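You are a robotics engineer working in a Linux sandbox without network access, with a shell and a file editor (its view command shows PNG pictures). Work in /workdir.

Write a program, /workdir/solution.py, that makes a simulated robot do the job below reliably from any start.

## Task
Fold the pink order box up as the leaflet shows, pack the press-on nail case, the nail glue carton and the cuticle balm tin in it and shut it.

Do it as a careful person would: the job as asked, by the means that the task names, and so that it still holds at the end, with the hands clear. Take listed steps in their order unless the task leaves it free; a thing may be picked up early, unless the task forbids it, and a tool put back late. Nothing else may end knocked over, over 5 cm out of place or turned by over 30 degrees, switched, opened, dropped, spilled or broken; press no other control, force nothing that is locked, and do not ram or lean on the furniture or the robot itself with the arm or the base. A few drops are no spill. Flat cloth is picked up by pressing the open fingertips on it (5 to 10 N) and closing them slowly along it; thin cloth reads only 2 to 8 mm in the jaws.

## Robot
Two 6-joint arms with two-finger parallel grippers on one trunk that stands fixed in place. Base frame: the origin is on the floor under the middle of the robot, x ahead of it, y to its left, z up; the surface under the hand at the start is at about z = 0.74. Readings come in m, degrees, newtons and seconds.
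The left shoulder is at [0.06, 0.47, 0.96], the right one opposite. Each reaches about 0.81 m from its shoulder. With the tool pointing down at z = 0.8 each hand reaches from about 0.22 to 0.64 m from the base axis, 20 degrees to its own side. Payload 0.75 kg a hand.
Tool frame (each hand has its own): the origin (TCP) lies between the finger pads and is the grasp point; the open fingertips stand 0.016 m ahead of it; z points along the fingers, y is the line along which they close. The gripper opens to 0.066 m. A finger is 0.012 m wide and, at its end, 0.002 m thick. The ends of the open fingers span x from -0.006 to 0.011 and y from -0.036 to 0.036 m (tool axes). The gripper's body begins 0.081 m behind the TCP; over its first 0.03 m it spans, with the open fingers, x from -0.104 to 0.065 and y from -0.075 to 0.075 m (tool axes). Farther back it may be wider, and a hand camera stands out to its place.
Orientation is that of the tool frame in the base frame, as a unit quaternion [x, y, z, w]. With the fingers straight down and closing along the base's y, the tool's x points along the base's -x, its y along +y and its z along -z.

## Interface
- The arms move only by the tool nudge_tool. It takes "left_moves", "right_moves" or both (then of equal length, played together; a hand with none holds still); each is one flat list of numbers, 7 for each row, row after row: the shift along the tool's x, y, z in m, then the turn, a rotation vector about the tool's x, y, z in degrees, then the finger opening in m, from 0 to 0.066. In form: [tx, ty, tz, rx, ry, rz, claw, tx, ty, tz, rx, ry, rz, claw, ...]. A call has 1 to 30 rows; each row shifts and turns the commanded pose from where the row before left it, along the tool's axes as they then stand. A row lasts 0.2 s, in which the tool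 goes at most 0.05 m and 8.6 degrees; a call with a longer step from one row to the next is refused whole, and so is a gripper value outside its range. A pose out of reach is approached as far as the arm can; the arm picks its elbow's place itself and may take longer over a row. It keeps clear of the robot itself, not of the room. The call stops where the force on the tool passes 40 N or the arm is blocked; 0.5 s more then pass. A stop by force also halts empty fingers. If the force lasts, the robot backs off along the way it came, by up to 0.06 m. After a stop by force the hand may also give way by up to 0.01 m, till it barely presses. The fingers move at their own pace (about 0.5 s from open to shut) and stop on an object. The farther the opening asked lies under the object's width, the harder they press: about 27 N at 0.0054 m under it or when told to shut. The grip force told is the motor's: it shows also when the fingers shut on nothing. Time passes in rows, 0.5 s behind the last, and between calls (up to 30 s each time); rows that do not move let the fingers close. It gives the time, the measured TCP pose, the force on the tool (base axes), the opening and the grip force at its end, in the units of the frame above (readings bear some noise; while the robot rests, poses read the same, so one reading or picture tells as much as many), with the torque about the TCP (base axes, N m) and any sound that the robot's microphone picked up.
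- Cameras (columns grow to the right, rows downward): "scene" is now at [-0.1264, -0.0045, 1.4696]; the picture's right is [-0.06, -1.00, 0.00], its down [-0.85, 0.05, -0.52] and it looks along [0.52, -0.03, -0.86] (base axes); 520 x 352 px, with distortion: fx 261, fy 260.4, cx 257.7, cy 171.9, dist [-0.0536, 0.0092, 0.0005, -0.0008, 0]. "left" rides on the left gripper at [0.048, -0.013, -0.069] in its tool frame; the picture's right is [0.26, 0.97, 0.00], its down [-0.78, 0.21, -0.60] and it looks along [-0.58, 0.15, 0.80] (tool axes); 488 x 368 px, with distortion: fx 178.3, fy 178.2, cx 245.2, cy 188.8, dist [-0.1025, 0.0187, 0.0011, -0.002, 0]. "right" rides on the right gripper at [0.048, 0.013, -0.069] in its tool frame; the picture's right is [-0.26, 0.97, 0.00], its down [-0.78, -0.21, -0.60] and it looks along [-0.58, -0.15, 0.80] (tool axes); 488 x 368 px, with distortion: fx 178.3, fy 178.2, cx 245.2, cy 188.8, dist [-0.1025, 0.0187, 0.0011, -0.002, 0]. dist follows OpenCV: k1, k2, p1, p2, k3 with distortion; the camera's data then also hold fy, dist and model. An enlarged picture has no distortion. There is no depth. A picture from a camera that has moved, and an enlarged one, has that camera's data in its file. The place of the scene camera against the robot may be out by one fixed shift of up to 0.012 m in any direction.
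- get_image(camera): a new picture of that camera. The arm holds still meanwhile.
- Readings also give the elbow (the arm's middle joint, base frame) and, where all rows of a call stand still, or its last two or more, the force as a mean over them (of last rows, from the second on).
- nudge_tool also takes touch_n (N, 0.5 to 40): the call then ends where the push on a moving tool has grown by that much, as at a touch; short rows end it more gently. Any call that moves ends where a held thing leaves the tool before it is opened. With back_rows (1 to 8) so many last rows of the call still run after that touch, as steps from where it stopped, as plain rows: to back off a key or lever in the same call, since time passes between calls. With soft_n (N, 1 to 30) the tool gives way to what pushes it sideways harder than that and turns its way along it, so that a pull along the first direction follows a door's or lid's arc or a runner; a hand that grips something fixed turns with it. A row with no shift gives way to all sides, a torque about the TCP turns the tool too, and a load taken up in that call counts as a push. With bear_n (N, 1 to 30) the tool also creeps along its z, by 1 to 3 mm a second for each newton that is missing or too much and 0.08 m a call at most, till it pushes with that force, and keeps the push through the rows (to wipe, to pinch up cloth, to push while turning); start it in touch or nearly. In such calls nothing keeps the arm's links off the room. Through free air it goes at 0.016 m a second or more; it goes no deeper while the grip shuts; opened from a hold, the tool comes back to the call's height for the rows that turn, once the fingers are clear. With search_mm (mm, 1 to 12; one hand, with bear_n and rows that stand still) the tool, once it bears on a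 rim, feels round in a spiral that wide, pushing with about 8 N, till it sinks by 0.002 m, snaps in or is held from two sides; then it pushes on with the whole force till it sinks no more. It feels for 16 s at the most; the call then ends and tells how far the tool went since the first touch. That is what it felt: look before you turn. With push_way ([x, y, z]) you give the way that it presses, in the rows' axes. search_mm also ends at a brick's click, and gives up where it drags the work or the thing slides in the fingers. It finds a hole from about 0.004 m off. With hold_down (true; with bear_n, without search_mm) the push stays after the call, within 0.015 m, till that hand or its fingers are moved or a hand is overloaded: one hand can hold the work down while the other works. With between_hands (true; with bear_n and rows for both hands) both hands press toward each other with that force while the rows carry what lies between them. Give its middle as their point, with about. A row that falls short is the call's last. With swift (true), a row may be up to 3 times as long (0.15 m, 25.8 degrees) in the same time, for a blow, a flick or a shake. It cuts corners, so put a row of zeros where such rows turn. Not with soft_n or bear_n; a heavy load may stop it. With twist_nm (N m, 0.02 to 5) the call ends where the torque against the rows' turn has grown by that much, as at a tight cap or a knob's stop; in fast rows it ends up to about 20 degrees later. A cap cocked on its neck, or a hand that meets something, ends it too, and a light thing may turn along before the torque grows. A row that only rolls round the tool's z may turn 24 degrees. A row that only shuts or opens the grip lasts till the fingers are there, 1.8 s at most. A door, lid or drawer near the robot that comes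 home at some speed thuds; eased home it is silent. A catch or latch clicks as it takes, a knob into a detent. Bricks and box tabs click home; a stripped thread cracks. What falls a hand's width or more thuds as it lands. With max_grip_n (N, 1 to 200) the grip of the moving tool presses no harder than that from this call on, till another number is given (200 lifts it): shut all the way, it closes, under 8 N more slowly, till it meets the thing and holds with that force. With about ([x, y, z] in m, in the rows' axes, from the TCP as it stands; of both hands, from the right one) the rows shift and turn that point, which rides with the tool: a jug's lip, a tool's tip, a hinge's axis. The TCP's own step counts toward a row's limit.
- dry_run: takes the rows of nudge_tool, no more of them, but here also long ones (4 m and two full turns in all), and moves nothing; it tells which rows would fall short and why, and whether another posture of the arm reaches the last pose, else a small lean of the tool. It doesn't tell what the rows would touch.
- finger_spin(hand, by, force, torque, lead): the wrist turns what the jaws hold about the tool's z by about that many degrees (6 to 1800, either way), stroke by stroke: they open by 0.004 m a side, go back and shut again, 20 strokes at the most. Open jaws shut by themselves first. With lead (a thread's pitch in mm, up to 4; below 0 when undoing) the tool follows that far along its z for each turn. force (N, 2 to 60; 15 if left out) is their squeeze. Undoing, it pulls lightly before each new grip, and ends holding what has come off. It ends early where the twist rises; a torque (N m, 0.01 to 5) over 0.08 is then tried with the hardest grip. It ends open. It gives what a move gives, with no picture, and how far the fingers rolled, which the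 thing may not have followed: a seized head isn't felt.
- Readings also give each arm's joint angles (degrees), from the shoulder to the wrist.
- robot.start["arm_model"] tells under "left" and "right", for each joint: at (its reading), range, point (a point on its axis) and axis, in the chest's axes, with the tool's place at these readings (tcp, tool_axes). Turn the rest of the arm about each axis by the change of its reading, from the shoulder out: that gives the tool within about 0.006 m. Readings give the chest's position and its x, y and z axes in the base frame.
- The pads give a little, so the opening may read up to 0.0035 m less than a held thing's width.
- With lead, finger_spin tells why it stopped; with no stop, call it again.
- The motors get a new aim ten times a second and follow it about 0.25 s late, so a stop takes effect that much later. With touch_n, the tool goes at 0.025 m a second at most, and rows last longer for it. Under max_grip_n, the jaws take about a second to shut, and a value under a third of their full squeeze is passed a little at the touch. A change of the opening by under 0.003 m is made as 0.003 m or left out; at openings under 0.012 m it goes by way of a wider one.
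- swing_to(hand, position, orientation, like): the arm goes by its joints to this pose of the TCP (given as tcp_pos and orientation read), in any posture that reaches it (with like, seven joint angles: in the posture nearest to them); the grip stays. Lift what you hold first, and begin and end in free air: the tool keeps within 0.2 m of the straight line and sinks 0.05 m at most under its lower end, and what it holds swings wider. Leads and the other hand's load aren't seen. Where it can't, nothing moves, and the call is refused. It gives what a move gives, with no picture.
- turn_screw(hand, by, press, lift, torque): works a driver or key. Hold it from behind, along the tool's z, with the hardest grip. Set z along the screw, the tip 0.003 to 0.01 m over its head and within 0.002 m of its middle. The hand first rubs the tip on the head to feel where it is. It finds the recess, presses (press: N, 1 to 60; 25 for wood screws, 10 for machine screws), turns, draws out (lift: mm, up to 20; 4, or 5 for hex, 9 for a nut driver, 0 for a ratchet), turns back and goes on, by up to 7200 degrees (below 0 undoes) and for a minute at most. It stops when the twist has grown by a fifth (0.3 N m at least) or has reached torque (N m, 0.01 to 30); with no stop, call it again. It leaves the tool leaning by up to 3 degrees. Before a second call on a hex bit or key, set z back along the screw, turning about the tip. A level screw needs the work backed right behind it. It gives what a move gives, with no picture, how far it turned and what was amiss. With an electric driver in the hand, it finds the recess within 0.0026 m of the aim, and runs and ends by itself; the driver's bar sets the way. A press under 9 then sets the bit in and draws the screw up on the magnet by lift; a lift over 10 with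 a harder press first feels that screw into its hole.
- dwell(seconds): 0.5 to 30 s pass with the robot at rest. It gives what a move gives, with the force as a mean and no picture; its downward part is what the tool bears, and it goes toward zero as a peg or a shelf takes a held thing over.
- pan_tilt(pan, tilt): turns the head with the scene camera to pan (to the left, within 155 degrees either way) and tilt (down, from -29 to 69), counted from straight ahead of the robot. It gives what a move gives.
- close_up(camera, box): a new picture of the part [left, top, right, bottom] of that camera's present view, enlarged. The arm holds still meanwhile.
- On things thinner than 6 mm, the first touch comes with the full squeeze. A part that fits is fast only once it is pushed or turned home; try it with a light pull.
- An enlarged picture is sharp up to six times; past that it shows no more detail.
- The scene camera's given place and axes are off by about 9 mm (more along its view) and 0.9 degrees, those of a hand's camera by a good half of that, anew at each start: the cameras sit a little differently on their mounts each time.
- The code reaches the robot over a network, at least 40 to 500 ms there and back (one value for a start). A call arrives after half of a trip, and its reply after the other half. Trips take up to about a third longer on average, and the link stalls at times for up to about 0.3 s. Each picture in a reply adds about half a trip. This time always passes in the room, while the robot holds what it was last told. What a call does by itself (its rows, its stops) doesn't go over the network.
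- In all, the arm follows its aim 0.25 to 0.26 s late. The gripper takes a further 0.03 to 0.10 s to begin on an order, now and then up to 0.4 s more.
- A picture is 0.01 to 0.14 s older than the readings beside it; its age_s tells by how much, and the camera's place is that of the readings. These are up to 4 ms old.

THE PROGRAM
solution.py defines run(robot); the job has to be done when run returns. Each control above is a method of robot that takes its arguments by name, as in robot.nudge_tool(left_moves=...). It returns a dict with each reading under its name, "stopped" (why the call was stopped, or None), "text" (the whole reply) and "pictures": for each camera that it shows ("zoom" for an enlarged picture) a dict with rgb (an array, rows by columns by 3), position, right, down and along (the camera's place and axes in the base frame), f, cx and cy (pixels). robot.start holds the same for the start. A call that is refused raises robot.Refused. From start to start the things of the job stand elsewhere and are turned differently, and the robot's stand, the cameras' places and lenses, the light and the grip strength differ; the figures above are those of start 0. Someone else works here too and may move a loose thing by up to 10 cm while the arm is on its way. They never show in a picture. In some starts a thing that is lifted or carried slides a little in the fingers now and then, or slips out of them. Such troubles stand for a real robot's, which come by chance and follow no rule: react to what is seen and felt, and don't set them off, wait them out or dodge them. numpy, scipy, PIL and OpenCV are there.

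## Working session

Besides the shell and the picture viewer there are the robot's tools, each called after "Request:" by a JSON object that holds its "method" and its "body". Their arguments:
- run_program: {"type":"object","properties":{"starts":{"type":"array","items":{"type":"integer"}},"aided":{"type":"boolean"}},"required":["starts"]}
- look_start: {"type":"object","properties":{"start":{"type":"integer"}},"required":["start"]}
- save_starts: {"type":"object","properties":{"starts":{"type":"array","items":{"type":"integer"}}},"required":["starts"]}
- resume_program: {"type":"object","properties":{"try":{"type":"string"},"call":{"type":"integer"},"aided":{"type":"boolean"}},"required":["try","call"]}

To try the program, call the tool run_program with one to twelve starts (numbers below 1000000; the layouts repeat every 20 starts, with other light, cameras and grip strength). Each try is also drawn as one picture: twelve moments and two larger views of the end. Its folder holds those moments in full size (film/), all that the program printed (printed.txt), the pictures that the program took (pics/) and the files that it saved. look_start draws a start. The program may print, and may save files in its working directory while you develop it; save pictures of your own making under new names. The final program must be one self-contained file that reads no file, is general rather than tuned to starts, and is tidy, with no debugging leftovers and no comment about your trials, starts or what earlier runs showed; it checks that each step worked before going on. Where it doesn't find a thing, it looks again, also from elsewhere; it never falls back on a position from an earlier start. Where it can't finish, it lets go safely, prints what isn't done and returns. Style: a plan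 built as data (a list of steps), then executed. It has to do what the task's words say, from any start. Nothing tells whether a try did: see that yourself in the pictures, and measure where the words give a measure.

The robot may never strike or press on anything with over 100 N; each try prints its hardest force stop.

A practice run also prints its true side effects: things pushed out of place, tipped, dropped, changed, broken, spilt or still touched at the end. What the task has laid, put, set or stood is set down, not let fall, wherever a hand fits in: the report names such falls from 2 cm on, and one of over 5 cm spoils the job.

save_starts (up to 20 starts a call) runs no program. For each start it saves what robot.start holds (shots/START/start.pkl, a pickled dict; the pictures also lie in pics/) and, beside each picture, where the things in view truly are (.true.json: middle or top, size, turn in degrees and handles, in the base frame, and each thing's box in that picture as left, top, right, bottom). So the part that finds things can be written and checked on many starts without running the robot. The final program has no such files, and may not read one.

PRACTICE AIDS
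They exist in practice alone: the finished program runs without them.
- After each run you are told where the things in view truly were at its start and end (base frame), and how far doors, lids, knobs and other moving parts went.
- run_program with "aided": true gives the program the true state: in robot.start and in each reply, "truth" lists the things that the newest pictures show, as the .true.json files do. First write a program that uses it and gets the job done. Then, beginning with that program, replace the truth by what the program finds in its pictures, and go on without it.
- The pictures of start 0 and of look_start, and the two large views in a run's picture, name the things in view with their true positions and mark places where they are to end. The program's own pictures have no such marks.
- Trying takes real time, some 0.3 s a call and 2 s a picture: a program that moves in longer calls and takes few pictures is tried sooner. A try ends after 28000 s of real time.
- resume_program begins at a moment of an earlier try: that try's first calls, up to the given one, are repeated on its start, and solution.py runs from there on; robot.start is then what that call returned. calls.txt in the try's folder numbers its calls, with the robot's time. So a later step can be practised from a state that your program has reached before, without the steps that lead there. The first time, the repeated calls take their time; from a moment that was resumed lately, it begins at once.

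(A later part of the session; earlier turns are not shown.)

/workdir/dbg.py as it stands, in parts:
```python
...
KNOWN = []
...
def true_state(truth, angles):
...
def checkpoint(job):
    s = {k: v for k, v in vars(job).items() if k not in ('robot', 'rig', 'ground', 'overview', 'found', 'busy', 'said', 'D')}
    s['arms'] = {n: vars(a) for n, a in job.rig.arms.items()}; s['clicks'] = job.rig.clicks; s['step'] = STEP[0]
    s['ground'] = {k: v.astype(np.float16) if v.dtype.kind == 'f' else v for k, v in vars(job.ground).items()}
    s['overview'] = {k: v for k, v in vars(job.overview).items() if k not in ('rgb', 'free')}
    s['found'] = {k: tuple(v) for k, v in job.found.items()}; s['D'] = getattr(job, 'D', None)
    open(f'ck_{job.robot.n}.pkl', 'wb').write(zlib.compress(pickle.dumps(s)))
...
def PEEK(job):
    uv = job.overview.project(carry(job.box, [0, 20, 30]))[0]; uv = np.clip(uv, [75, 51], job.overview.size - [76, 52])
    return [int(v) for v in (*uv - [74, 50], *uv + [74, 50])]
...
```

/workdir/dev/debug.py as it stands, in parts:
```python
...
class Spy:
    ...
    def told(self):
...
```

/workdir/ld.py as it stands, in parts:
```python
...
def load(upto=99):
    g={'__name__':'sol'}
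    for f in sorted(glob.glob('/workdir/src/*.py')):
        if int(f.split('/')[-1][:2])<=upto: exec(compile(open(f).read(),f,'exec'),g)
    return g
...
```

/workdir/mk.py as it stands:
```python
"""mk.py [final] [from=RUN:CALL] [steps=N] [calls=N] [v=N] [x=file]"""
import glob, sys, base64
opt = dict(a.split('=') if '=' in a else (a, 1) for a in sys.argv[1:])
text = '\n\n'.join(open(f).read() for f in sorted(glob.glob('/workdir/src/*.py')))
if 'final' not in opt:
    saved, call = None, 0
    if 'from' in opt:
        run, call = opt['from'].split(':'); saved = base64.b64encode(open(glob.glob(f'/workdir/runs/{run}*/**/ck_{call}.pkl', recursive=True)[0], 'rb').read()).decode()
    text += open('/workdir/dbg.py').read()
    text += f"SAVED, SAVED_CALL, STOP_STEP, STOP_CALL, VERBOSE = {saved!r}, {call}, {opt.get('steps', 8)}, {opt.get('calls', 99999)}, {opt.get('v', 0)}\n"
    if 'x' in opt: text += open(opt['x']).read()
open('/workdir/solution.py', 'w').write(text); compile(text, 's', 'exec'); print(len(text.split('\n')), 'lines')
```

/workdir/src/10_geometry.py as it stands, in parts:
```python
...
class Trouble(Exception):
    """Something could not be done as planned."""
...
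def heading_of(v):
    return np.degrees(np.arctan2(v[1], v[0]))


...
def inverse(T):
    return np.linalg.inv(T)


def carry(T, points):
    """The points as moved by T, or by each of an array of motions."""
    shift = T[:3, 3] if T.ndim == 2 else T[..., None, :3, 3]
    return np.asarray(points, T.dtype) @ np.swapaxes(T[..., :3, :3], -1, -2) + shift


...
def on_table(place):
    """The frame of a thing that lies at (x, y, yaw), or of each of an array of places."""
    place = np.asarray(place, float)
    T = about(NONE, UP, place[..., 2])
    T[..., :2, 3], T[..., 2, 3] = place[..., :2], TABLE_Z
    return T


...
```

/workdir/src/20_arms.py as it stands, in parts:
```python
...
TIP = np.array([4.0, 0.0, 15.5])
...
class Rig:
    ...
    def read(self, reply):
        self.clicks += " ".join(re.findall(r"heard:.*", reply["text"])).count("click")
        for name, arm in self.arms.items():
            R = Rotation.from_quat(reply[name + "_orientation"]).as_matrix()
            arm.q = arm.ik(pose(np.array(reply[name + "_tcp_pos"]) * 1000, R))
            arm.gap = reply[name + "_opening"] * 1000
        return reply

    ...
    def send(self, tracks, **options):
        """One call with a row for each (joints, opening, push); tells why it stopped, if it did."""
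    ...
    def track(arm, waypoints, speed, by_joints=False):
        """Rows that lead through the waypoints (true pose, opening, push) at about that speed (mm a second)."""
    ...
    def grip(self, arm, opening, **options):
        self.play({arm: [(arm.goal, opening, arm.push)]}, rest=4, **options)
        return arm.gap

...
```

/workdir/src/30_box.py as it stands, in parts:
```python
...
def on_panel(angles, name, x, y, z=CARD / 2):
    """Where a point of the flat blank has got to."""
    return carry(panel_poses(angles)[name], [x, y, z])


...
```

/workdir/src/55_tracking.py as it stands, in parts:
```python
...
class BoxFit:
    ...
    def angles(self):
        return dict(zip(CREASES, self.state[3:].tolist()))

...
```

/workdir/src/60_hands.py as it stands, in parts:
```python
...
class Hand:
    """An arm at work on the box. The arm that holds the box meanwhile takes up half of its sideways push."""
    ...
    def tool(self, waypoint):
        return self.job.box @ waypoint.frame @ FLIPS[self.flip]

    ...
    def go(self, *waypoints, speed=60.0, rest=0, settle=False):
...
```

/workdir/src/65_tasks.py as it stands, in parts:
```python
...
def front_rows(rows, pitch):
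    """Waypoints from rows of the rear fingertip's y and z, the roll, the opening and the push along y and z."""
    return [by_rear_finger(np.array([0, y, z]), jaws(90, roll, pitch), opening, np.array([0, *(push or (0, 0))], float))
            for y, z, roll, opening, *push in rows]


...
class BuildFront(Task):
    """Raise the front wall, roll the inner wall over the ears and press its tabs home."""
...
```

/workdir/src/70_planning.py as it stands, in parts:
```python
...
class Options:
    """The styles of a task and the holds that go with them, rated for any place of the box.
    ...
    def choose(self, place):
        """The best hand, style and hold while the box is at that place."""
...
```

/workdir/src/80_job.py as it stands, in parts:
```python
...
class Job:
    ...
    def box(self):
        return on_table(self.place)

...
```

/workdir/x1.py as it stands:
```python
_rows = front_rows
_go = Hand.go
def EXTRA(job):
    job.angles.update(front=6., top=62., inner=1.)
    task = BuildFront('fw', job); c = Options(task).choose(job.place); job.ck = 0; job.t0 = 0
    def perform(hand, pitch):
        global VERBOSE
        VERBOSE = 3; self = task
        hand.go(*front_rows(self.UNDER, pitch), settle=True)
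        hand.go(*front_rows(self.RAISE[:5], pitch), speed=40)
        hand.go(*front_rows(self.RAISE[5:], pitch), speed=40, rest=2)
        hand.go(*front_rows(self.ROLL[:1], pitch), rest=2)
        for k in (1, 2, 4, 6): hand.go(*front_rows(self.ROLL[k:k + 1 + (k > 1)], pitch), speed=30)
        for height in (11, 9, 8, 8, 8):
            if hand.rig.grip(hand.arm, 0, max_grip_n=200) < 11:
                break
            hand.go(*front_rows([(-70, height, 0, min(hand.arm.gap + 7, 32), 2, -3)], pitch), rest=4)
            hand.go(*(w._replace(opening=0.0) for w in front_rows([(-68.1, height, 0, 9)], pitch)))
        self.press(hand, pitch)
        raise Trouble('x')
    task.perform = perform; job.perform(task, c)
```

```bash
cd /workdir && for r in 040 041 042 043 044 045; do echo == $r; tail -n 30 runs/${r}_start5/printed.txt | cut -c1-220; done
```

```text
== 040
  edge err [0.1 0.9 0.1] rot [ 0.1  0.2 -0. ] F [  1. -16.   4.] gap 59.8
  lifted err [-0.1 -1.4 -4.3] rot [-0.   0.1  0.2] F [  1. -17.   2.] gap 59.8
   SEE 382 left box [0.319, -0.112, 0.741] -158.0 tilt 0; inner wall 18.7; wall top 19.7
   SEE 384 left front wall 0.6; inner wall 5.7; wall top 6.2
  c1 err [-1.4 -1.  -0.6] rot [ 0.1  0.2 -0. ] F [  1. -16.   2.] gap 66.0
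   SEE 388 left box [0.321, -0.113, 0.741] -157.0 tilt 0; front wall 23.5; inner wall 27.2; wall top 47.6
  c2 err [-1.9 -1.5 -1.6] rot [-0.2  0.1  0.1] F [  2. -19.   2.] gap 66.0
   SEE 390 left front wall 18.8; inner wall 23.9; wall top 91.6
   SEE 395 left front wall 8.3; inner wall 11.6; wall top 55.0
CHECKPOINT curled call 396
  s1 err [-1.3 -4.2 -7.6] rot [-1.3 -0.4  0.4] F [-1. -3. -2.] gap 66.0
   SEE 398 left box [0.322, -0.113, 0.741] -157.0 tilt 0; front wall 30.3
  s2 err [-2.5  3.8 -0.9] rot [ 0.6 -0.1  0.6] F [-1.  1. -2.] gap 66.0
   SEE 400 left right front ear 92.6; front wall 90.6; left front ear 92.9
CHECKPOINT front up call 400
  r1 err [-2.4  4.2 -0.6] rot [0.5 0.1 0.6] F [-2.  6. -6.] gap 44.2
   SEE 402 left right front ear 95.7; left front ear 94.8; wall top 56.6
  r2 err [-2.5  3.8  4.4] rot [ 0.9 -0.2  0.3] F [  1. -20.  10.] gap 41.9
   SEE 404 left right front ear 100.5; left front ear 99.2; inner wall 12.7; wall top 66.9
  r4 err [-1.9  2.5 -3.9] rot [0.6 0.2 0. ] F [  0. -13.   5.] gap 35.0
   SEE 406 left right side 89.6; left side 89.6; right front ear 92.0; front wall 89.6; left front ear 92.0; inner wall 37.9; wall top 92.6
   # 407 ['stopped in row 4 (left hand): the held thing left the tool; the commanded pose is now the measured one']
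  r6 err [0. 0. 0.] rot [0. 0. 0.] F [-2. 14.  1.] gap 25.1
   SEE 408 left box [0.322, -0.112, 0.741] -157.0 tilt 0; right side 90.3; left side 90.3; front wall 90.5; inner wall 53.6; wall top 97.5
  r8 err [-1.2  4.2  6.2] rot [ 1.  -0.1 -0.4] F [-2. 17. -2.] gap 19.1
   SEE 410 left box [0.32, -0.109, 0.742] -157.0 tilt 0; right front ear 89.5; front wall 88.7; left front ear 89.5; inner wall 62.9; wall top 96.1
19.099999999999998
   SEE 412 left inner wall 64.1; wall top 95.2
   SEE 414 left box [0.32, -0.109, 0.741] -157.0 tilt 0; inner wall 57.4
CHECKPOINT rolled call 414
== 041
   # 417 ['stopped in row 1 (left hand): the held thing left the tool; the commanded pose is now the measured one']
  low err [0. 0. 0.] rot [0. 0. 0.] F [-1. 10.  1.] gap 43.0
[ -1.01 -68.34  16.49]
   SEE 418 left box [0.321, -0.109, 0.741] -156.0 tilt 0; inner wall 47.3; front wall 89.7; wall top 84.4; right front ear 90.1; right back ear 89.9; left front ear 89.6; left back ear 90.2; right side 90.3; left side 89
   # 419 ['stopped in row 10 (left hand): the held thing left the tool; the commanded pose is now the measured one']
  sq err [0. 0. 0.] rot [0. 0. 0.] F [ 1. -3. -0.] gap 8.3
[  0.39 -66.43   4.11]
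   SEE 420 left box [0.32, -0.111, 0.742] -157.0 tilt 0; inner wall 110.1; wall top 70.1; left side 89.6
8.3
   SEE 422 left box [0.32, -0.112, 0.742] -157.0 tilt 0
   SEE 424 left box [0.317, -0.105, 0.741] -158.0 tilt 0; inner wall 84.2; front wall 87.1; wall top 68.3; right front ear 89.5; left back ear 89.4
CHECKPOINT pinched call 424
== 042
   # 418 ['stopped in row 1 (left hand): the held thing left the tool; the commanded pose is now the measured one']
  low err [ 0.4 -1.5 -3.8] rot [-0.5 -0.1 -0.1] F [-1. -1. -0.] gap 44.4
[  0.44 -71.82   7.41]
   SEE 424 left box [0.322, -0.111, 0.741] -156.0 tilt 0; front wall 78.4; inner wall 44.9; wall top 71.3; right back ear 89.9; left back ear 90.2; right side 90.4; left side 88.6
  sq err [ 1.7  1.2 -4.6] rot [ 0.3 -0.5 -0.4] F [-1. 24. -2.] gap 37.7
[  1.72 -86.08   6.27]
   SEE 426 left box [0.316, -0.1, 0.741] -158.0 tilt 0; front wall 75.6; inner wall 96.6; wall top 26.7
  down err [ 1.3 -4.9 -5. ] rot [-1.  -0.2 -0.4] F [  2. -11.  10.] gap 36.3
[  1.25 -86.34   6.32]
   SEE 428 left box [0.315, -0.099, 0.741] -158.0 tilt 0; front wall 76.7; inner wall 106.6; wall top 17.4; left side 89.2
  down err [ 1.5 -3.5 -6.1] rot [-0.9 -0.1 -0.2] F [-0.  1. 19.] gap 34.5
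[  1.45 -83.96   4.16]
   SEE 430 left box [0.315, -0.1, 0.741] -158.0 tilt 0; front wall 79.0; inner wall 116.8; wall top 8.5
Traceback (most recent call last):
  File "solution.py", line 1086, in run
    go(job,h,f,W([(-63,10,-r,0,0,-15) for r in (3,6,9)]),tag='roll',speed=30,rest=3); peek(job,h)
    ~~^^^^^^^^^^^^^^^^^^^^^^^^^^^^^^^^^^^^^^^^^^^^^^^^^^^^^^^^^^^^^^^^^^^^^^^^^^^^^^
  File "solution.py", line 1009, in go
    return run_poses(job, h, [(tip_pose(*p[:3], flip), *p[2:]) for p in poses], **kw)
  File "solution.py", line 946, in run_poses
    t = rig.track(h, [job.box @ p[0]], None, speed, push=B @ np.array(p[2], float) if len(p) > 2 else None)
  File "solution.py", line 236, in track
    raise Trouble(f"the {name} hand cannot reach {B[:3, 3].round()}")
<run_path>.Trouble: the left hand cannot reach [289. -56. 765.]
== 043
   # 402 ['stopped in row 11 (left hand): the held thing left the tool; the commanded pose is now the measured one']
  r err [-1.6  2.   1.9] rot [0.5 0.  0.3] F [ -0. -11.  -0.] gap 27.8
[ -1.51 -65.83  16.26]
   SEE 404 left box [0.322, -0.111, 0.741] -157.0 tilt 0; inner wall 53.2; front wall 89.5; wall top 96.8; right front ear 89.6; left front ear 89.6; right back ear 89.9; left back ear 90.2; right side 90.3; left side 90
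  r err [-1.1  6.7  7. ] rot [ 1.8 -0.2 -0.1] F [ 0. 13. -1.] gap 17.0
[ -1.07 -69.43  17.24]
   SEE 406 left box [0.32, -0.108, 0.741] -157.0 tilt 0; inner wall 82.1; front wall 88.6; wall top 83.2
CHECKPOINT squeezed call 406
== 044
  open err [-1.   1.4  6.2] rot [0.4 0.  0.1] F [  0. -22.   8.] gap 25.5
    tip [ -1.01 -69.24  17.07]
   SEE 408 left box [0.32, -0.108, 0.741] -157.0 tilt 0; inner wall 68.9; front wall 90.5; wall top 84.5; left front ear 90.0; right back ear 89.9; left back ear 90.2; right side 90.3; left side 90.1
  shut err [-0.5  5.5  6.8] rot [ 1.5 -0.2  0. ] F [-1. 15. -0.] gap 11.7
    tip [ -0.45 -69.98  17.65]
   SEE 410 left box [0.319, -0.108, 0.741] -157.0 tilt 0; inner wall 104.7; front wall 89.5; wall top 70.1; left side 88.9
CHECKPOINT shut call 410
  down err [-0.7 -1.3  7.4] rot [-0.3 -0.1  0.6] F [  1. -22.  21.] gap 8.3
    tip [ -0.65 -69.51  17.38]
   SEE 412 left inner wall 105.6; front wall 90.5; wall top 74.6
   # 413 ['stopped in row 6 (left hand): the force on the tool passed its limit at 40 N (the readings are from after the stop); the commanded pose is now the measured one']
  down err [0. 0. 0.] rot [0. 0. 0.] F [-1.  9.  3.] gap 8.3
    tip [ -0.51 -69.75  17.4 ]
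   SEE 414 left inner wall 104.9; wall top 75.5
  down err [-1.1  0.3  7.4] rot [ 0.2 -0.1  0.6] F [ -0. -11.   4.] gap 8.3
    tip [ -1.   -67.75  17.42]
   SEE 416 left box [0.32, -0.109, 0.741] -157.0 tilt 0; front wall 89.9
   SEE 418 left box [0.321, -0.11, 0.741] -157.0 tilt 0; inner wall 101.2; wall top 77.8
CHECKPOINT pinched call 418
== 045
    tip [  0.68 -61.17  59.83]
   SEE 429 left inner wall 99.7; wall top 79.3
   # 430 ['heard: click, click']
  down err [-0.2 -0.5  1.1] rot [-0.1 -0.  -0. ] F [0. 3. 8.] gap 0.0
 
    tip [ -0.15 -64.28  51.15]
   SEE 431 left inner wall 98.2; wall top 80.8
  down err [-0.3 -0.5  1.1] rot [ 0.1 -0.3 -0.1] F [  1. -10.  12.] gap 0.0
 
    tip [ -0.21 -64.26  51.08]
   SEE 433 left 
  down err [-0.4 -0.1  1. ] rot [ 0.3 -0.3 -0.1] F [-0. 10. 19.] gap 0.0
109.4, 54.5, 45.5, -162.6]
right_elbow: [0.2471, -0.344, 1.167]
left joints allow a turn about the tool's z of: [260.0, -80.0]
chest position: [-0.0001, -0.0, 0.96]
chest axes: [[1.0, 0.0, 0.0002], [0.0, 1.0, 0.0], [-0.0002, 0.0, 1.0]]
head pan, tilt: [0.1, 56.0]
stops so far: 1, the hardest at 40 N dict_keys(['stopped', 'text', 'time_s', 'left_tcp_pos', 'left_orientation', 'left_force', 'left_mean force', 'left_moment', 'left_opening', 'left_grasp_force', 'left_joint angles', 'l
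    tip [ -0.29 -63.85  50.97]
   SEE 435 left 
  down err [-0.4 -0.5  1. ] rot [ 0.1 -0.3  0. ] F [ 1. -9. 22.] gap 0.0
 
    tip [ -0.34 -64.32  50.97]
   SEE 437 left box [0.321, -0.109, 0.742] -157.0 tilt 0; inner wall 97.6; wall top 81.4
    tip [ -0.88 -64.52  87.28]
   SEE 439 left box [0.321, -0.109, 0.741] -157.0 tilt 0
   SEE 447 scene box [0.321, -0.109, 0.742] -157.0 tilt 0
   moved [-5.4 -2.2] 1.2 now [ 314.4 -108.6 -157.1]
CHECKPOINT locked call 447
```

```bash
cd /workdir && ls runs/074_start5 runs/074_start5/pics | head -80; cat mont.py; python3 - <<'E'
import json,glob
f=sorted(glob.glob('/workdir/shots/5/pics/*scene*.true.json'))
d=json.load(open(f[0]))
for t in d if isinstance(d,list) else d['things']:
    if 'box' in t['name']: print(t)
E
```

```text
runs/074_start5:
calls.txt
film
film.png
pics
printed.txt
solution.py

runs/074_start5/pics:
622_zoom.json
622_zoom.png
624_zoom.json
624_zoom.png
628_zoom.json
628_zoom.png
630_zoom.json
630_zoom.png
631_left.json
631_left.png
633_zoom.json
633_zoom.png
634_left.json
634_left.png
636_zoom.json
636_zoom.png
637_left.json
637_left.png
639_zoom.json
639_zoom.png
640_left.json
640_left.png
642_zoom.json
642_zoom.png
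643_left.json
643_left.png
645_zoom.json
645_zoom.png
646_left.json
646_left.png
649_zoom.json
649_zoom.png
650_left.json
650_left.png
652_zoom.json
652_zoom.png
653_left.json
653_left.png
656_zoom.json
656_zoom.png
657_left.json
657_left.png
659_zoom.json
659_zoom.png
660_left.json
660_left.png
662_zoom.json
662_zoom.png
663_left.json
663_left.png
665_zoom.json
665_zoom.png
666_left.json
666_left.png
672_zoom.json
672_zoom.png
673_left.json
673_left.png
675_zoom.json
675_zoom.png
676_left.json
676_left.png
678_zoom.json
678_zoom.png
679_left.json
679_left.png
681_zoom.json
681_zoom.png
682_left.json
682_left.png
684_zoom.json
import sys
from PIL import Image, ImageDraw
out=sys.argv[1]; cols=int(sys.argv[2]); fs=sys.argv[3:]
ims=[Image.open(f).convert('RGB') for f in fs]
w=max(i.size[0] for i in ims); h=max(i.size[1] for i in ims)
rows=(len(ims)+cols-1)//cols
im=Image.new('RGB',(cols*w,rows*h))
for k,(i,f) in enumerate(zip(ims,fs)):
    im.paste(i,((k%cols)*w,(k//cols)*h)); ImageDraw.Draw(im).text(((k%cols)*w+3,(k//cols)*h+3),f.split('/')[-1][:-4],fill=(255,255,0))
im.save(out)
{'name': 'pink order box', 'centre': [0.327, -0.139, 0.741], 'size': [0.163, 0.133, 0.003], 'yaw': -146.0, 'tilt': 0, 'foot_top_z': [0.74, 0.743], 'box': [272, 202, 334, 258]}
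{'name': 'pink order box inside', 'top': [0.328, -0.14, 0.743], 'size': [0.136, 0.096], 'yaw': -146.0}
{'name': 'pink order box left front ear', 'centre': [0.362, -0.003, 0.741], 'handles': [[0.341, 0.01, 0.741]], 'moves': 'turns', 'axis': [0.83, 0.56, 0.0], 'pivot': [0.379, -0.027, 0.741], 'now': -0.0, 'shut_open': [90.0, 0.0], 'box': [251, 208, 272, 225]}
{'name': 'pink order box back wall', 'centre': [0.378, -0.214, 0.741], 'moves': 'turns', 'axis': [-0.83, -0.56, 0.0], 'pivot': [0.364, -0.194, 0.741], 'now': -0.0, 'shut_open': [90.0, 0.0], 'box': [304, 197, 345, 237]}
{'name': 'pink order box right side', 'centre': [0.24, -0.198, 0.741], 'moves': 'turns', 'axis': [-0.56, 0.83, 0.0], 'pivot': [0.259, -0.185, 0.741], 'now': -0.0, 'shut_open': [90.0, 0.0], 'box': [303, 238, 344, 260]}
{'name': 'pink order box front wall', 'centre': [0.276, -0.064, 0.741], 'moves': 'turns', 'axis': [0.83, 0.56, 0.0], 'pivot': [0.289, -0.084, 0.741], 'now': -0.0, 'shut_open': [90.0, 0.0], 'box': [259, 219, 302, 259]}
{'name': 'pink order box inner wall', 'centre': [0.246, -0.02, 0.741], 'handles': [[0.238, -0.008, 0.741]], 'moves': 'turns', 'axis': [0.83, 0.56, 0.0], 'pivot': [0.259, -0.039, 0.741], 'now': 0.0, 'shut_open': [90.0, 0.0], 'box': [247, 227, 281, 258]}
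{'name': 'pink order box left side', 'centre': [0.414, -0.08, 0.741], 'moves': 'turns', 'axis': [0.56, -0.83, 0.0], 'pivot': [0.394, -0.093, 0.741], 'now': -0.0, 'shut_open': [90.0, 0.0], 'box': [266, 193, 302, 218]}
{'name': 'pink order box wall top', 'centre': [0.261, -0.042, 0.741], 'moves': 'turns', 'axis': [0.83, 0.56, 0.0], 'pivot': [0.263, -0.045, 0.741], 'now': -0.0, 'shut_open': [90.0, 0.0], 'box': [259, 225, 283, 258]}
{'name': 'pink order box right back ear', 'centre': [0.29, -0.272, 0.741], 'handles': [[0.305, -0.286, 0.741]], 'moves': 'turns', 'axis': [-0.83, -0.56, 0.0], 'pivot': [0.275, -0.251, 0.741], 'now': 0.0, 'shut_open': [90.0, 0.0], 'box': [334, 231, 353, 249]}
{'name': 'pink order box right front ear', 'centre': [0.188, -0.121, 0.741], 'handles': [[0.179, -0.1, 0.741]], 'moves': 'turns', 'axis': [0.83, 0.56, 0.0], 'pivot': [0.204, -0.146, 0.741], 'now': -0.0, 'shut_open': [90.0, 0.0]}
{'name': 'pink order box left back ear', 'centre': [0.464, -0.154, 0.741], 'handles': [[0.467, -0.176, 0.741]], 'moves': 'turns', 'axis': [-0.83, -0.56, 0.0], 'pivot': [0.45, -0.132, 0.741], 'now': 0.0, 'shut_open': [90.0, 0.0], 'box': [295, 190, 313, 201]}
```

```bash
cd /workdir && P=runs/074_start5/pics; ls $P | tail -12; python3 mont.py v/a.png 3 $P/656_zoom.png $P/665_zoom.png $P/672_zoom.png $P/675_zoom.png $P/684_zoom.png $P/687_zoom.png 2>&1 | tail -1
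```

```text
681_zoom.json
681_zoom.png
682_left.json
682_left.png
684_zoom.json
684_zoom.png
685_left.json
685_left.png
687_zoom.json
687_zoom.png
688_left.json
688_left.png
```

View /workdir/v/a.png

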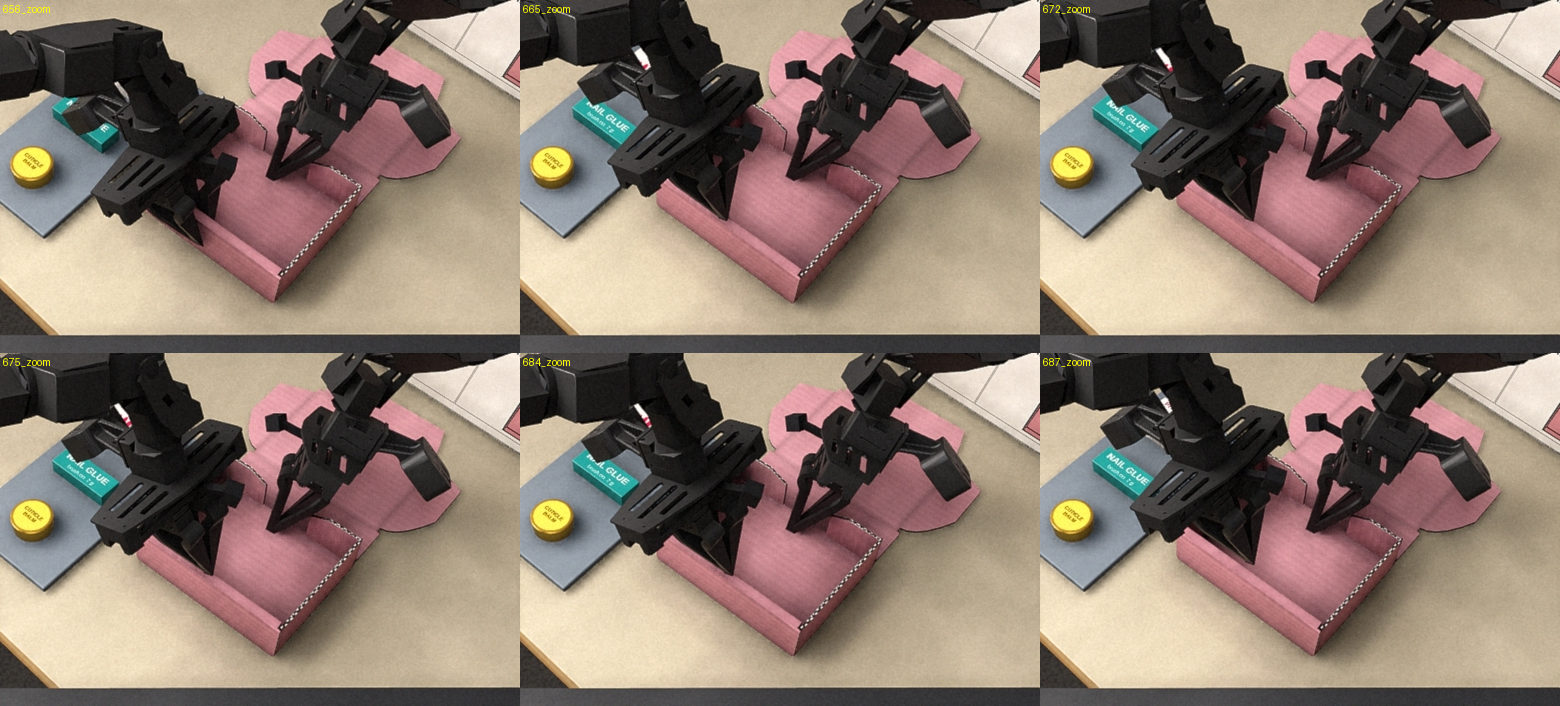

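```bash
cd /workdir && P=runs/074_start5/pics; python3 mont.py v/a.png 3 $P/657_left.png $P/660_left.png $P/663_left.png $P/673_left.png $P/685_left.png $P/688_left.png 2>&1 | tail -1; tail -30 runs/074_start5/calls.txt | cut -c1-150; ls runs/045_start5/pics
```

```text
598 1449.6 s close_up
599 1450.0 s get_image
600 1451.8 s nudge_tool
601 1452.0 s close_up
602 1452.4 s get_image
603 1453.8 s nudge_tool
604 1454.0 s close_up
605 1454.4 s get_image
606 1455.4 s nudge_tool
607 1456.6 s nudge_tool
608 1457.7 s nudge_tool
609 1458.8 s nudge_tool
610 1460.0 s nudge_tool
611 1460.2 s close_up
612 1460.5 s get_image
613 1462.6 s nudge_tool
614 1462.8 s close_up
615 1463.2 s get_image
616 1465.0 s nudge_tool
617 1465.2 s close_up
618 1465.6 s get_image
619 1467.4 s nudge_tool
620 1467.7 s close_up
621 1468.0 s get_image
622 1469.8 s nudge_tool
623 1470.1 s close_up
624 1470.4 s get_image
625 1473.1 s nudge_tool
626 1473.3 s close_up
627 1473.6 s get_image
486_left.json
486_left.png
488_left.json
488_left.png
497_left.json
497_left.png
499_left.json
499_left.png
501_left.json
501_left.png
503_left.json
503_left.png
505_left.json
505_left.png
507_left.json
507_left.png
516_zoom.json
516_zoom.png
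```

View /workdir/v/a.png

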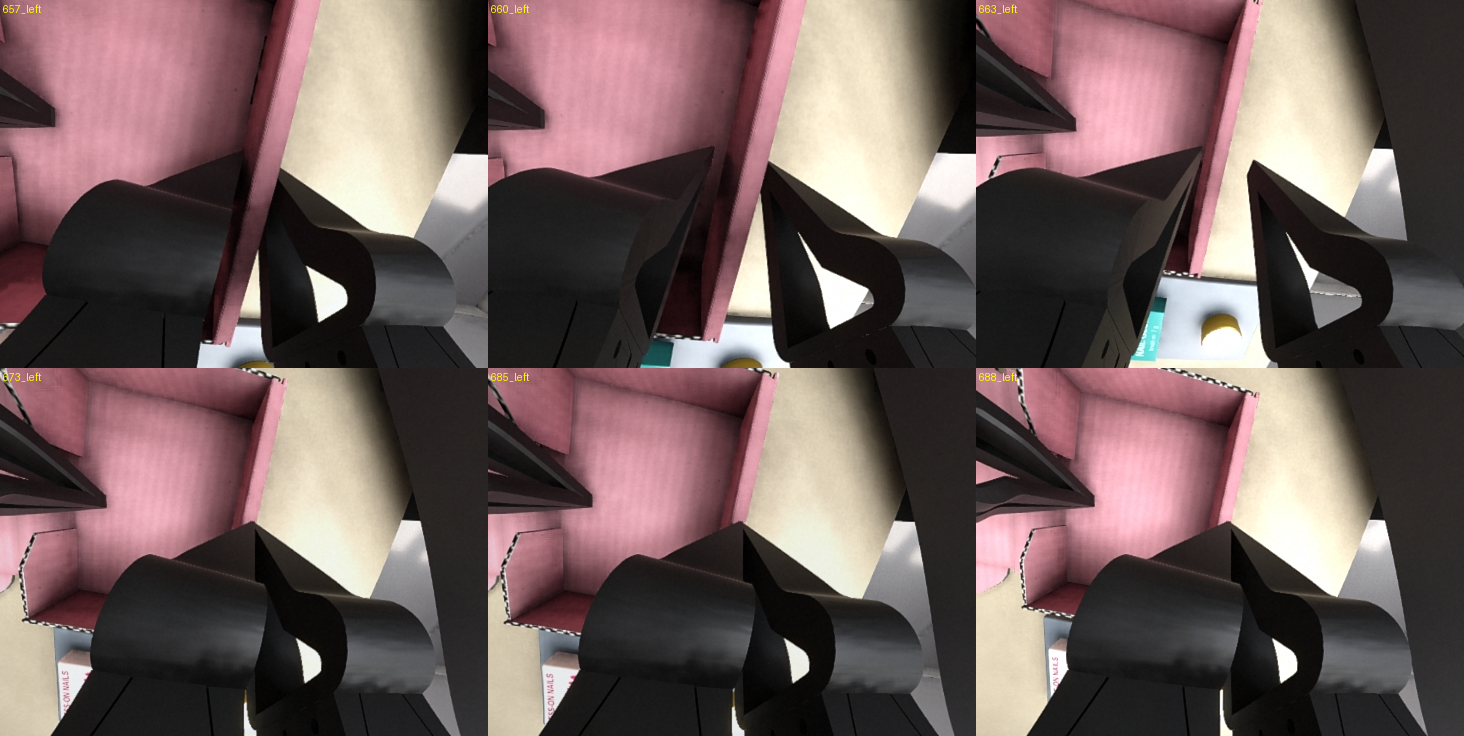

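```bash
cd /workdir && tail -12 runs/073_start5/printed.txt | cut -c1-200
cat > xf.py <<'E'
def tab(job, arm, tag=''):
    job.robot.truth = {}
    job.robot.get_image(camera=arm.name)
    if not all('pink order box ' + n in job.robot.truth for n in ('front wall', 'wall top', 'inner wall')):
        t = dict(job.robot.truth); job.robot.close_up(camera='scene', box=PEEK(job)); job.robot.truth.update(t)
    place, a = true_state(job.robot.truth, LAST or job.angles); LAST.update(a)
    E = inverse(job.box) @ job.D @ on_table(place) if place is not None else np.eye(4)
    p = on_panel(a, 'inner', 0, -166.8)
    print(f'  {tag} {job.robot.n} f/t/i {a["front"]:.1f} {a["top"]:.1f} {a["inner"]:.1f} tab {p[1]:.1f} {p[2]:.1f} ears {a["left front ear"]:.0f} {a["right front ear"]:.0f} box', np.r_[E[:2, 3], heading_of(E[:, 0])],
          'gap %.1f G %.0f' % (arm.gap, job.robot.reply[arm.name + '_grasp_force']), 'tip', tip_of(job, arm), '' if 'inner' in KNOWN else '?')
LAST = {}
def tip_of(job, arm):
    tips = [carry(inverse(job.box) @ arm.tool, TIP + s * arm.gap / 2 * Y) for s in (-1, 1)]
    return min(tips, key=lambda p: p[1])
E
cat xf.py > x1.py; cat >> x1.py <<'E'
def EXTRA(job):
    job.angles.update(front=6., top=62., inner=1.)
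    task = BuildFront('fw', job); c = Options(task).choose(job.place); job.ck = 0; job.t0 = 0
    def perform(hand, pitch):
        self = task; T = lambda tag: tab(job, hand.arm, tag)
        hand.go(*front_rows(self.UNDER, pitch), settle=True)
        hand.go(*front_rows(self.RAISE[:-2] + [(-76, 38, 36, 66, 7, 1), (-68.1, 41, 42, 66, 8, -1)], pitch), speed=40, rest=2); T('up')
        hand.go(*front_rows([(-68.1, 41, 42, 45, 8, -1)], pitch), rest=2); T('45')
        hand.go(*front_rows([(-68.1, 30, 32, 44, 8, -4)], pitch), speed=30); T('r1')
        hand.go(*front_rows([(-68.1, 27, 19, 42, 7, -5), (-68.1, 24, 8, 40, 5, -5)], pitch), speed=30); T('r2')
        checkpoint(job)
        hand.go(*front_rows([(-68.1, 20, 2, 34, 3, -4), (-68.1, 14.5, 0, 28, 2, -3)], pitch), speed=30); T('r3')
        hand.go(*front_rows([(-68.1, 11.5, 0, 24, 0, -2)], pitch), speed=30, rest=2); T('r4')
        checkpoint(job)
        for f in (8, 12, 16, 21, 200):
            hand.rig.grip(hand.arm, 0, max_grip_n=f); T(f'g{f}')
        hand.go(*front_rows([(-76, 17, 0, 26)], pitch), rest=3); T('open')
        checkpoint(job)
        raise Trouble('x')
    task.perform = perform; job.perform(task, c)
E
python3 mk.py from=073:562 x=x1.py
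```

```text
  see 638 [0.92] mv 0 err [0.4 0.4 0. ] top 50/62 inner 70/58
   take 1.8
  see 653 [0.9] mv 1 err [0.3 0.3 0. ] inner 70/58
@653 t1616 front wall: L(0,)0 m7 hold [ 0. 34.  3.] lean 39 cpu 1
  see 656 [0.95] mv 1 err [ 0.2  1.4 -0.1] top 50/61 inner 69/58
  see 661 [0.94] mv 2 err [0.4 1.5 0.1] top 50/61 inner 69/58
   # 664 ["left hand out of reach, approached as far as the arm can: row 1 (row 1: the arm would meet the robot's body; short by 0.014 m and 2.0 degrees)"]
front wall: a move was stopped: out of reach
   # 665 ["left hand out of reach, approached as far as the arm can: row 1 (row 1: the arm would meet the robot's body; short by 0.024 m and 3.0 degrees)"]
While letting go: a move was stopped: out of reach
   # 666 ["left hand out of reach, approached as far as the arm can: row 1 (row 1: the arm would meet the robot's body; short by 0.019 m and 4.0 degrees)"]
STOPPED a move was stopped: out of reach step 2 call 666
2234 lines
```

Request:
{"method": "resume_program", "body": {"try": "073_start5", "call": 562, "aided": true}}

```text
start 5: the program ran to its end; ended at 1462 s after 38 calls; force stops 0; side effects: order box is still touched; order box inner is still touched; picture: runs/075_start5/film.png
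truly, at the start (base frame, m): pink order box middle [0.327, -0.139, 0.741], turned -146.0 degrees; press-on nail case middle [0.509, -0.004, 0.756], turned -132.0 degrees; pink order box inside top [0.328, -0.14, 0.743], turned -146.0 degrees; nail glue carton middle [0.45, 0.05, 0.756], turned -132.0 degrees; cuticle balm tin middle [0.394, 0.1, 0.756], turned -132.0 degrees; pink order box left front ear middle [0.362, -0.003, 0.741], turned to -0.0 degrees (shut 90.0, open 0.0); order board middle [0.45, 0.05, 0.744], turned -132.0 degrees; pink order box back wall middle [0.378, -0.214, 0.741], turned to -0.0 degrees (shut 90.0, open 0.0); pink order box right side middle [0.24, -0.198, 0.741], turned to -0.0 degrees (shut 90.0, open 0.0); pink order box front wall middle [0.276, -0.064, 0.741], turned to -0.0 degrees (shut 90.0, open 0.0); pink order box inner wall middle [0.246, -0.02, 0.741], turned to 0.0 degrees (shut 90.0, open 0.0); pink order box left side middle [0.414, -0.08, 0.741], turned to -0.0 degrees (shut 90.0, open 0.0); pink order box wall top middle [0.261, -0.042, 0.741], turned to -0.0 degrees (shut 90.0, open 0.0); pink order box right back ear middle [0.29, -0.272, 0.741], turned to 0.0 degrees (shut 90.0, open 0.0); pink order box right front ear middle [0.188, -0.121, 0.741], turned to -0.0 degrees (shut 90.0, open 0.0); pink order box left back ear middle [0.464, -0.154, 0.741], turned to 0.0 degrees (shut 90.0, open 0.0)
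truly, at the end (base frame, m): pink order box middle [0.363, -0.109, 0.741], turned -131.0 degrees; press-on nail case middle [0.509, -0.004, 0.756], turned -132.0 degrees; pink order box inside top [0.364, -0.111, 0.743], turned -131.0 degrees; nail glue carton middle [0.45, 0.05, 0.756], turned -132.0 degrees; cuticle balm tin middle [0.394, 0.1, 0.756], turned -132.0 degrees; pink order box inner wall middle [0.323, -0.075, 0.766], turned to 63.9 degrees (shut 90.0, open 0.0); pink order box front wall middle [0.312, -0.066, 0.765], turned to 88.7 degrees (shut 90.0, open 0.0); pink order box wall top middle [0.314, -0.068, 0.788], turned to 95.3 degrees (shut 90.0, open 0.0); pink order box left front ear middle [0.349, -0.028, 0.765], turned to 89.5 degrees (shut 90.0, open 0.0); pink order box back wall middle [0.431, -0.168, 0.742], turned to 0.0 degrees (shut 90.0, open 0.0); pink order box right back ear middle [0.375, -0.192, 0.765], turned to 90.2 degrees (shut 90.0, open 0.0); pink order box left back ear middle [0.447, -0.109, 0.765], turned to 89.1 degrees (shut 90.0, open 0.0); pink order box right front ear middle [0.28, -0.108, 0.765], turned to 89.5 degrees (shut 90.0, open 0.0); pink order box right side middle [0.309, -0.171, 0.765], turned to 89.8 degrees (shut 90.0, open 0.0); pink order box left side middle [0.416, -0.048, 0.765], turned to 89.8 degrees (shut 90.0, open 0.0); pink order box lid middle [0.496, -0.224, 0.742], turned to -0.0 degrees (shut 90.0, open 0.0)
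truly, parts that move: pink order box left front ear turns from 90 (shut) to 0 (open) degrees: -0 at the start, -0 to 105.2 on the way, 89.5 at the end; pink order box back wall turns from 90 (shut) to 0 (open) degrees: -0 at the start, -0 to 0.1 on the way, 0 at the end; pink order box right side turns from 90 (shut) to 0 (open) degrees: -0 at the start, -0 to 90.5 on the way, 89.8 at the end; pink order box front wall turns from 90 (shut) to 0 (open) degrees: -0 at the start, -0 to 91.1 on the way, 88.7 at the end; pink order box inner wall turns from 90 (shut) to 0 (open) degrees: 0 at the start, 0 to 67.9 on the way, 63.9 at the end; pink order box left side turns from 90 (shut) to 0 (open) degrees: -0 at the start, -0 to 90.9 on the way, 89.8 at the end; pink order box wall top turns from 90 (shut) to 0 (open) degrees: -0 at the start, -0 to 98.2 on the way, 95.3 at the end; pink order box right back ear turns from 90 (shut) to 0 (open) degrees: 0 at the start, 0 to 90.2 on the way, 90.2 at the end
@0 t0 fw: L(-24,)1 m8 hold [ 0. 34.  3.] lean 32 cpu 3
  see 564 [0.79] mv 1 err [0.4 2.4 0.2] front 15/6 top 54/62 inner -6/1
  see 571 [0.79] mv 2 err [0.3 2.1 0.1] front 16/6 top 53/62 inner -6/1
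  up 576 f/t/i 88.1 62.1 1.4 tab -21.4 73.9 ears 90 89 box [-0.5  3.1  1.8] gap 66.0 G 1 tip [  1.8 -65.   39.3] 
  45 578 f/t/i 90.6 62.2 1.5 tab -18.2 71.7 ears 93 93 box [-0.7  3.   1.7] gap 45.5 G 1 tip [ -1.4 -63.7  41.3] 
  r1 580 f/t/i 91.1 77.1 2.4 tab -13.3 57.5 ears 105 105 box [-0.8  2.9  1.8] gap 43.7 G 2 tip [ -1.  -62.9  35. ] 
  r2 582 f/t/i 90.6 97.3 29.8 tab -22.7 19.2 ears 93 93 box [-0.9  3.1  1.8] gap 40.7 G 1 tip [ -0.7 -62.9  24.2] 
   # 583 ['stopped in row 4 (left hand): the held thing left the tool; the commanded pose is now the measured one']
  r3 585 f/t/i 90.6 97.9 53.3 tab -37.5 6.6 ears 92 92 box [-0.9  3.1  1.8] gap 27.1 G 4 tip [ -1.9 -62.1  18. ] 
   # 586 ['stopped in row 3 (left hand): the held thing left the tool; the commanded pose is now the measured one']
  r4 588 f/t/i 88.7 96.4 62.4 tab -43.1 5.0 ears 90 90 box [-1.1  3.7  1.8] gap 21.6 G 22 tip [ -1.8 -61.7  17.6] 
  g8 590 f/t/i 88.7 96.3 62.6 tab -43.2 5.0 ears 90 90 box [-1.1  3.7  1.9] gap 21.9 G 10 tip [ -1.8 -61.9  17.7] 
  g12 592 f/t/i 88.7 96.3 62.6 tab -43.2 5.0 ears 90 90 box [-1.2  3.8  1.9] gap 21.9 G 10 tip [ -1.8 -61.9  17.7] 
  g16 594 f/t/i 88.7 96.0 63.1 tab -43.4 5.0 ears 90 90 box [-1.2  3.8  1.9] gap 21.6 G 17 tip [ -1.8 -61.7  17.7] 
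  g21 596 f/t/i 88.7 95.6 63.6 tab -43.4 5.0 ears 90 90 box [-1.2  3.8  1.9] gap 21.4 G 16 tip [ -1.8 -61.6  17.7] 
  g200 598 f/t/i 89.0 92.3 67.9 tab -44.1 5.0 ears 90 90 box [-1.2  3.9  2. ] gap 20.7 G 27 tip [ -1.8 -61.4  17.7] 
  open 600 f/t/i 88.7 95.3 63.9 tab -43.4 5.0 ears 90 90 box [-1.5  3.   2. ] gap 26.2 G 2 tip [ -1.2 -67.3  18.2] 
STOPPED x step 2 call 600
```

```bash
cd /workdir && ls runs/075_start5/*.pkl; cat xf.py > x1.py; cat >> x1.py <<'E'
def EXTRA(job):
    L, R = job.rig.arms['left'], job.rig.arms['right']; hand = Hand(job, L, 1, R); pitch = -24; T = lambda tag: tab(job, L, tag)
    r = job.robot._r.dry_run(left_moves=[0, 0, 0, 0, 0, 0, 0.04]); job.robot.n += 1; print(r['text'][:600], list(r))
    for arm in (L, R):
        try:
            r = job.robot.swing_to(hand=arm.name, position=list(arm.told[:3, 3] / 1000), orientation=list(Rotation.from_matrix(arm.told[:3, :3]).as_quat()))
            q = arm.q; job.rig.read(r); print('swing', arm.q - q, r['time_s'])
        except job.robot.Refused as e: print('refused', e)
    T('sw')
    tr = job.rig.track(L, [(hand.tool(w), w.opening, job.box[:3, :3] @ w.push) for w in front_rows([(-68.1, 20, 2, 34, 3, -4), (-68.1, 14.5, 0, 28, 2, -3)], pitch)], 30)
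    print(len(tr), job.rig.send({L: tr})); print(job.robot.reply['text'][-400:]); T('r3')
    for arm in (L, R):
        try:
            r = job.robot.swing_to(hand=arm.name, position=list(arm.told[:3, 3] / 1000), orientation=list(Rotation.from_matrix(arm.told[:3, :3]).as_quat()))
            q = arm.q; job.rig.read(r); print('swing', arm.q - q, r['time_s'])
        except job.robot.Refused as e: print('refused', e)
    T('sw')
    raise Trouble('x')
E
python3 mk.py from=075:582 x=x1.py
```

```text
runs/075_start5/ck_582.pkl
runs/075_start5/ck_588.pkl
runs/075_start5/ck_600.pkl
2232 lines
```

Request:
{"method": "resume_program", "body": {"try": "075_start5", "call": 582, "aided": true}}

```text
start 5: the program ran to its end; ended at 1450 s after 9 calls; force stops 0; side effects: order box is still touched; order box front is still touched; order box inner is still touched; picture: runs/076_start5/film.png
truly, at the start (base frame, m): pink order box middle [0.327, -0.139, 0.741], turned -146.0 degrees; press-on nail case middle [0.509, -0.004, 0.756], turned -132.0 degrees; pink order box inside top [0.328, -0.14, 0.743], turned -146.0 degrees; nail glue carton middle [0.45, 0.05, 0.756], turned -132.0 degrees; cuticle balm tin middle [0.394, 0.1, 0.756], turned -132.0 degrees; pink order box left front ear middle [0.362, -0.003, 0.741], turned to -0.0 degrees (shut 90.0, open 0.0); order board middle [0.45, 0.05, 0.744], turned -132.0 degrees; pink order box back wall middle [0.378, -0.214, 0.741], turned to -0.0 degrees (shut 90.0, open 0.0); pink order box right side middle [0.24, -0.198, 0.741], turned to -0.0 degrees (shut 90.0, open 0.0); pink order box front wall middle [0.276, -0.064, 0.741], turned to -0.0 degrees (shut 90.0, open 0.0); pink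 order box inner wall middle [0.246, -0.02, 0.741], turned to 0.0 degrees (shut 90.0, open 0.0); pink order box left side middle [0.414, -0.08, 0.741], turned to -0.0 degrees (shut 90.0, open 0.0); pink order box wall top middle [0.261, -0.042, 0.741], turned to -0.0 degrees (shut 90.0, open 0.0); pink order box right back ear middle [0.29, -0.272, 0.741], turned to 0.0 degrees (shut 90.0, open 0.0); pink order box right front ear middle [0.188, -0.121, 0.741], turned to -0.0 degrees (shut 90.0, open 0.0); pink order box left back ear middle [0.464, -0.154, 0.741], turned to 0.0 degrees (shut 90.0, open 0.0)
truly, at the end (base frame, m): pink order box middle [0.362, -0.11, 0.741], turned -131.0 degrees; pink order box inside top [0.364, -0.111, 0.743], turned -131.0 degrees; nail glue carton middle [0.45, 0.05, 0.756], turned -132.0 degrees; cuticle balm tin middle [0.394, 0.1, 0.756], turned -132.0 degrees; pink order box inner wall middle [0.326, -0.078, 0.767], turned to 53.5 degrees (shut 90.0, open 0.0); pink order box front wall middle [0.312, -0.066, 0.765], turned to 90.6 degrees (shut 90.0, open 0.0); pink order box wall top middle [0.315, -0.069, 0.788], turned to 98.4 degrees (shut 90.0, open 0.0); pink order box back wall middle [0.431, -0.169, 0.742], turned to 0.0 degrees (shut 90.0, open 0.0); pink order box right back ear middle [0.374, -0.193, 0.765], turned to 90.2 degrees (shut 90.0, open 0.0); pink order box left back ear middle [0.446, -0.11, 0.765], turned to 89.1 degrees (shut 90.0, open 0.0); pink order box left side middle [0.416, -0.049, 0.765], turned to 90.7 degrees (shut 90.0, open 0.0); pink order box right side middle [0.309, -0.171, 0.765], turned to 90.5 degrees (shut 90.0, open 0.0); pink order box lid middle [0.495, -0.225, 0.742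], turned to -0.1 degrees (shut 90.0, open 0.0); pink order box right lid wing middle [0.435, -0.298, 0.742], turned to 0.1 degrees (shut 90.0, open 0.0); order board middle [0.45, 0.05, 0.744], turned -132.0 degrees; pink order box left lid wing middle [0.559, -0.155, 0.742], turned to 0.1 degrees (shut 90.0, open 0.0)
truly, parts that move: pink order box left front ear turns from 90 (shut) to 0 (open) degrees: -0 at the start, -0 to 105.2 on the way, 91.6 at the end; pink order box back wall turns from 90 (shut) to 0 (open) degrees: -0 at the start, -0 to 0.1 on the way, 0 at the end; pink order box right side turns from 90 (shut) to 0 (open) degrees: -0 at the start, -0 to 90.5 on the way, 90.5 at the end; pink order box front wall turns from 90 (shut) to 0 (open) degrees: -0 at the start, -0 to 91.1 on the way, 90.6 at the end; pink order box inner wall turns from 90 (shut) to 0 (open) degrees: 0 at the start, 0 to 53.5 on the way, 53.5 at the end; pink order box left side turns from 90 (shut) to 0 (open) degrees: -0 at the start, -0 to 90.9 on the way, 90.7 at the end; pink order box wall top turns from 90 (shut) to 0 (open) degrees: -0 at the start, -0 to 98.4 on the way, 98.4 at the end; pink order box right back ear turns from 90 (shut) to 0 (open) degrees: 0 at the start, 0 to 90.2 on the way, 90.2 at the end
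every row is in reach ['stopped', 'text', 'every row is in reach', 'truth', 'pictures']
swing [ 0.3  0.2 -0.2  0.2  0.3  0. ] 1443.7
swing [ 0.  0. -0.  0. -0. -0.] 1444.6
  sw 586 f/t/i 90.6 97.5 29.8 tab -22.8 19.0 ears 93 93 box [-0.9  3.   1.8] gap 39.6 G 3 tip [ -4.4 -62.7  22.4] 
   # 587 ['stopped in row 4 (left hand): the held thing left the tool; the commanded pose is now the measured one']
4 stopped in row 4 (left hand): the held thing left the tool; the commanded pose is now the measured one

right_joint angles: [32.6, 43.6, 0.0, 90.7, 37.1, 55.1, 116.6]
right_elbow: [0.2709, -0.336, 1.1361]
left joints allow a turn about the tool's z of: [270.0, -70.0]
chest position: [0.0, -0.0, 0.96]
chest axes: [[1.0, 0.0, 0.0002], [0.0, 1.0, 0.0], [-0.0002, 0.0, 1.0]]
head pan, tilt: [0.0, 56.0]
stopped in row 4 (left hand): the held thing left the tool; the commanded pose is now the measured one
  r3 588 f/t/i 90.6 98.4 53.4 tab -37.9 6.3 ears 92 92 box [-1.   3.1  1.8] gap 26.7 G 3 tip [ -2.6 -62.4  18. ] 
swing [ 0.   0.4 -0.7 -0.   0.6 -0. ] 1448.2
swing [ 0.   0.   0.1  0.2 -0.3 -0.2] 1449.2
  sw 591 f/t/i 90.6 98.4 53.5 tab -38.0 6.3 ears 92 92 box [-0.9  3.1  1.8] gap 26.7 G 3 tip [ -2.7 -62.1  17.7] 
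STOPPED x step 2 call 591
```

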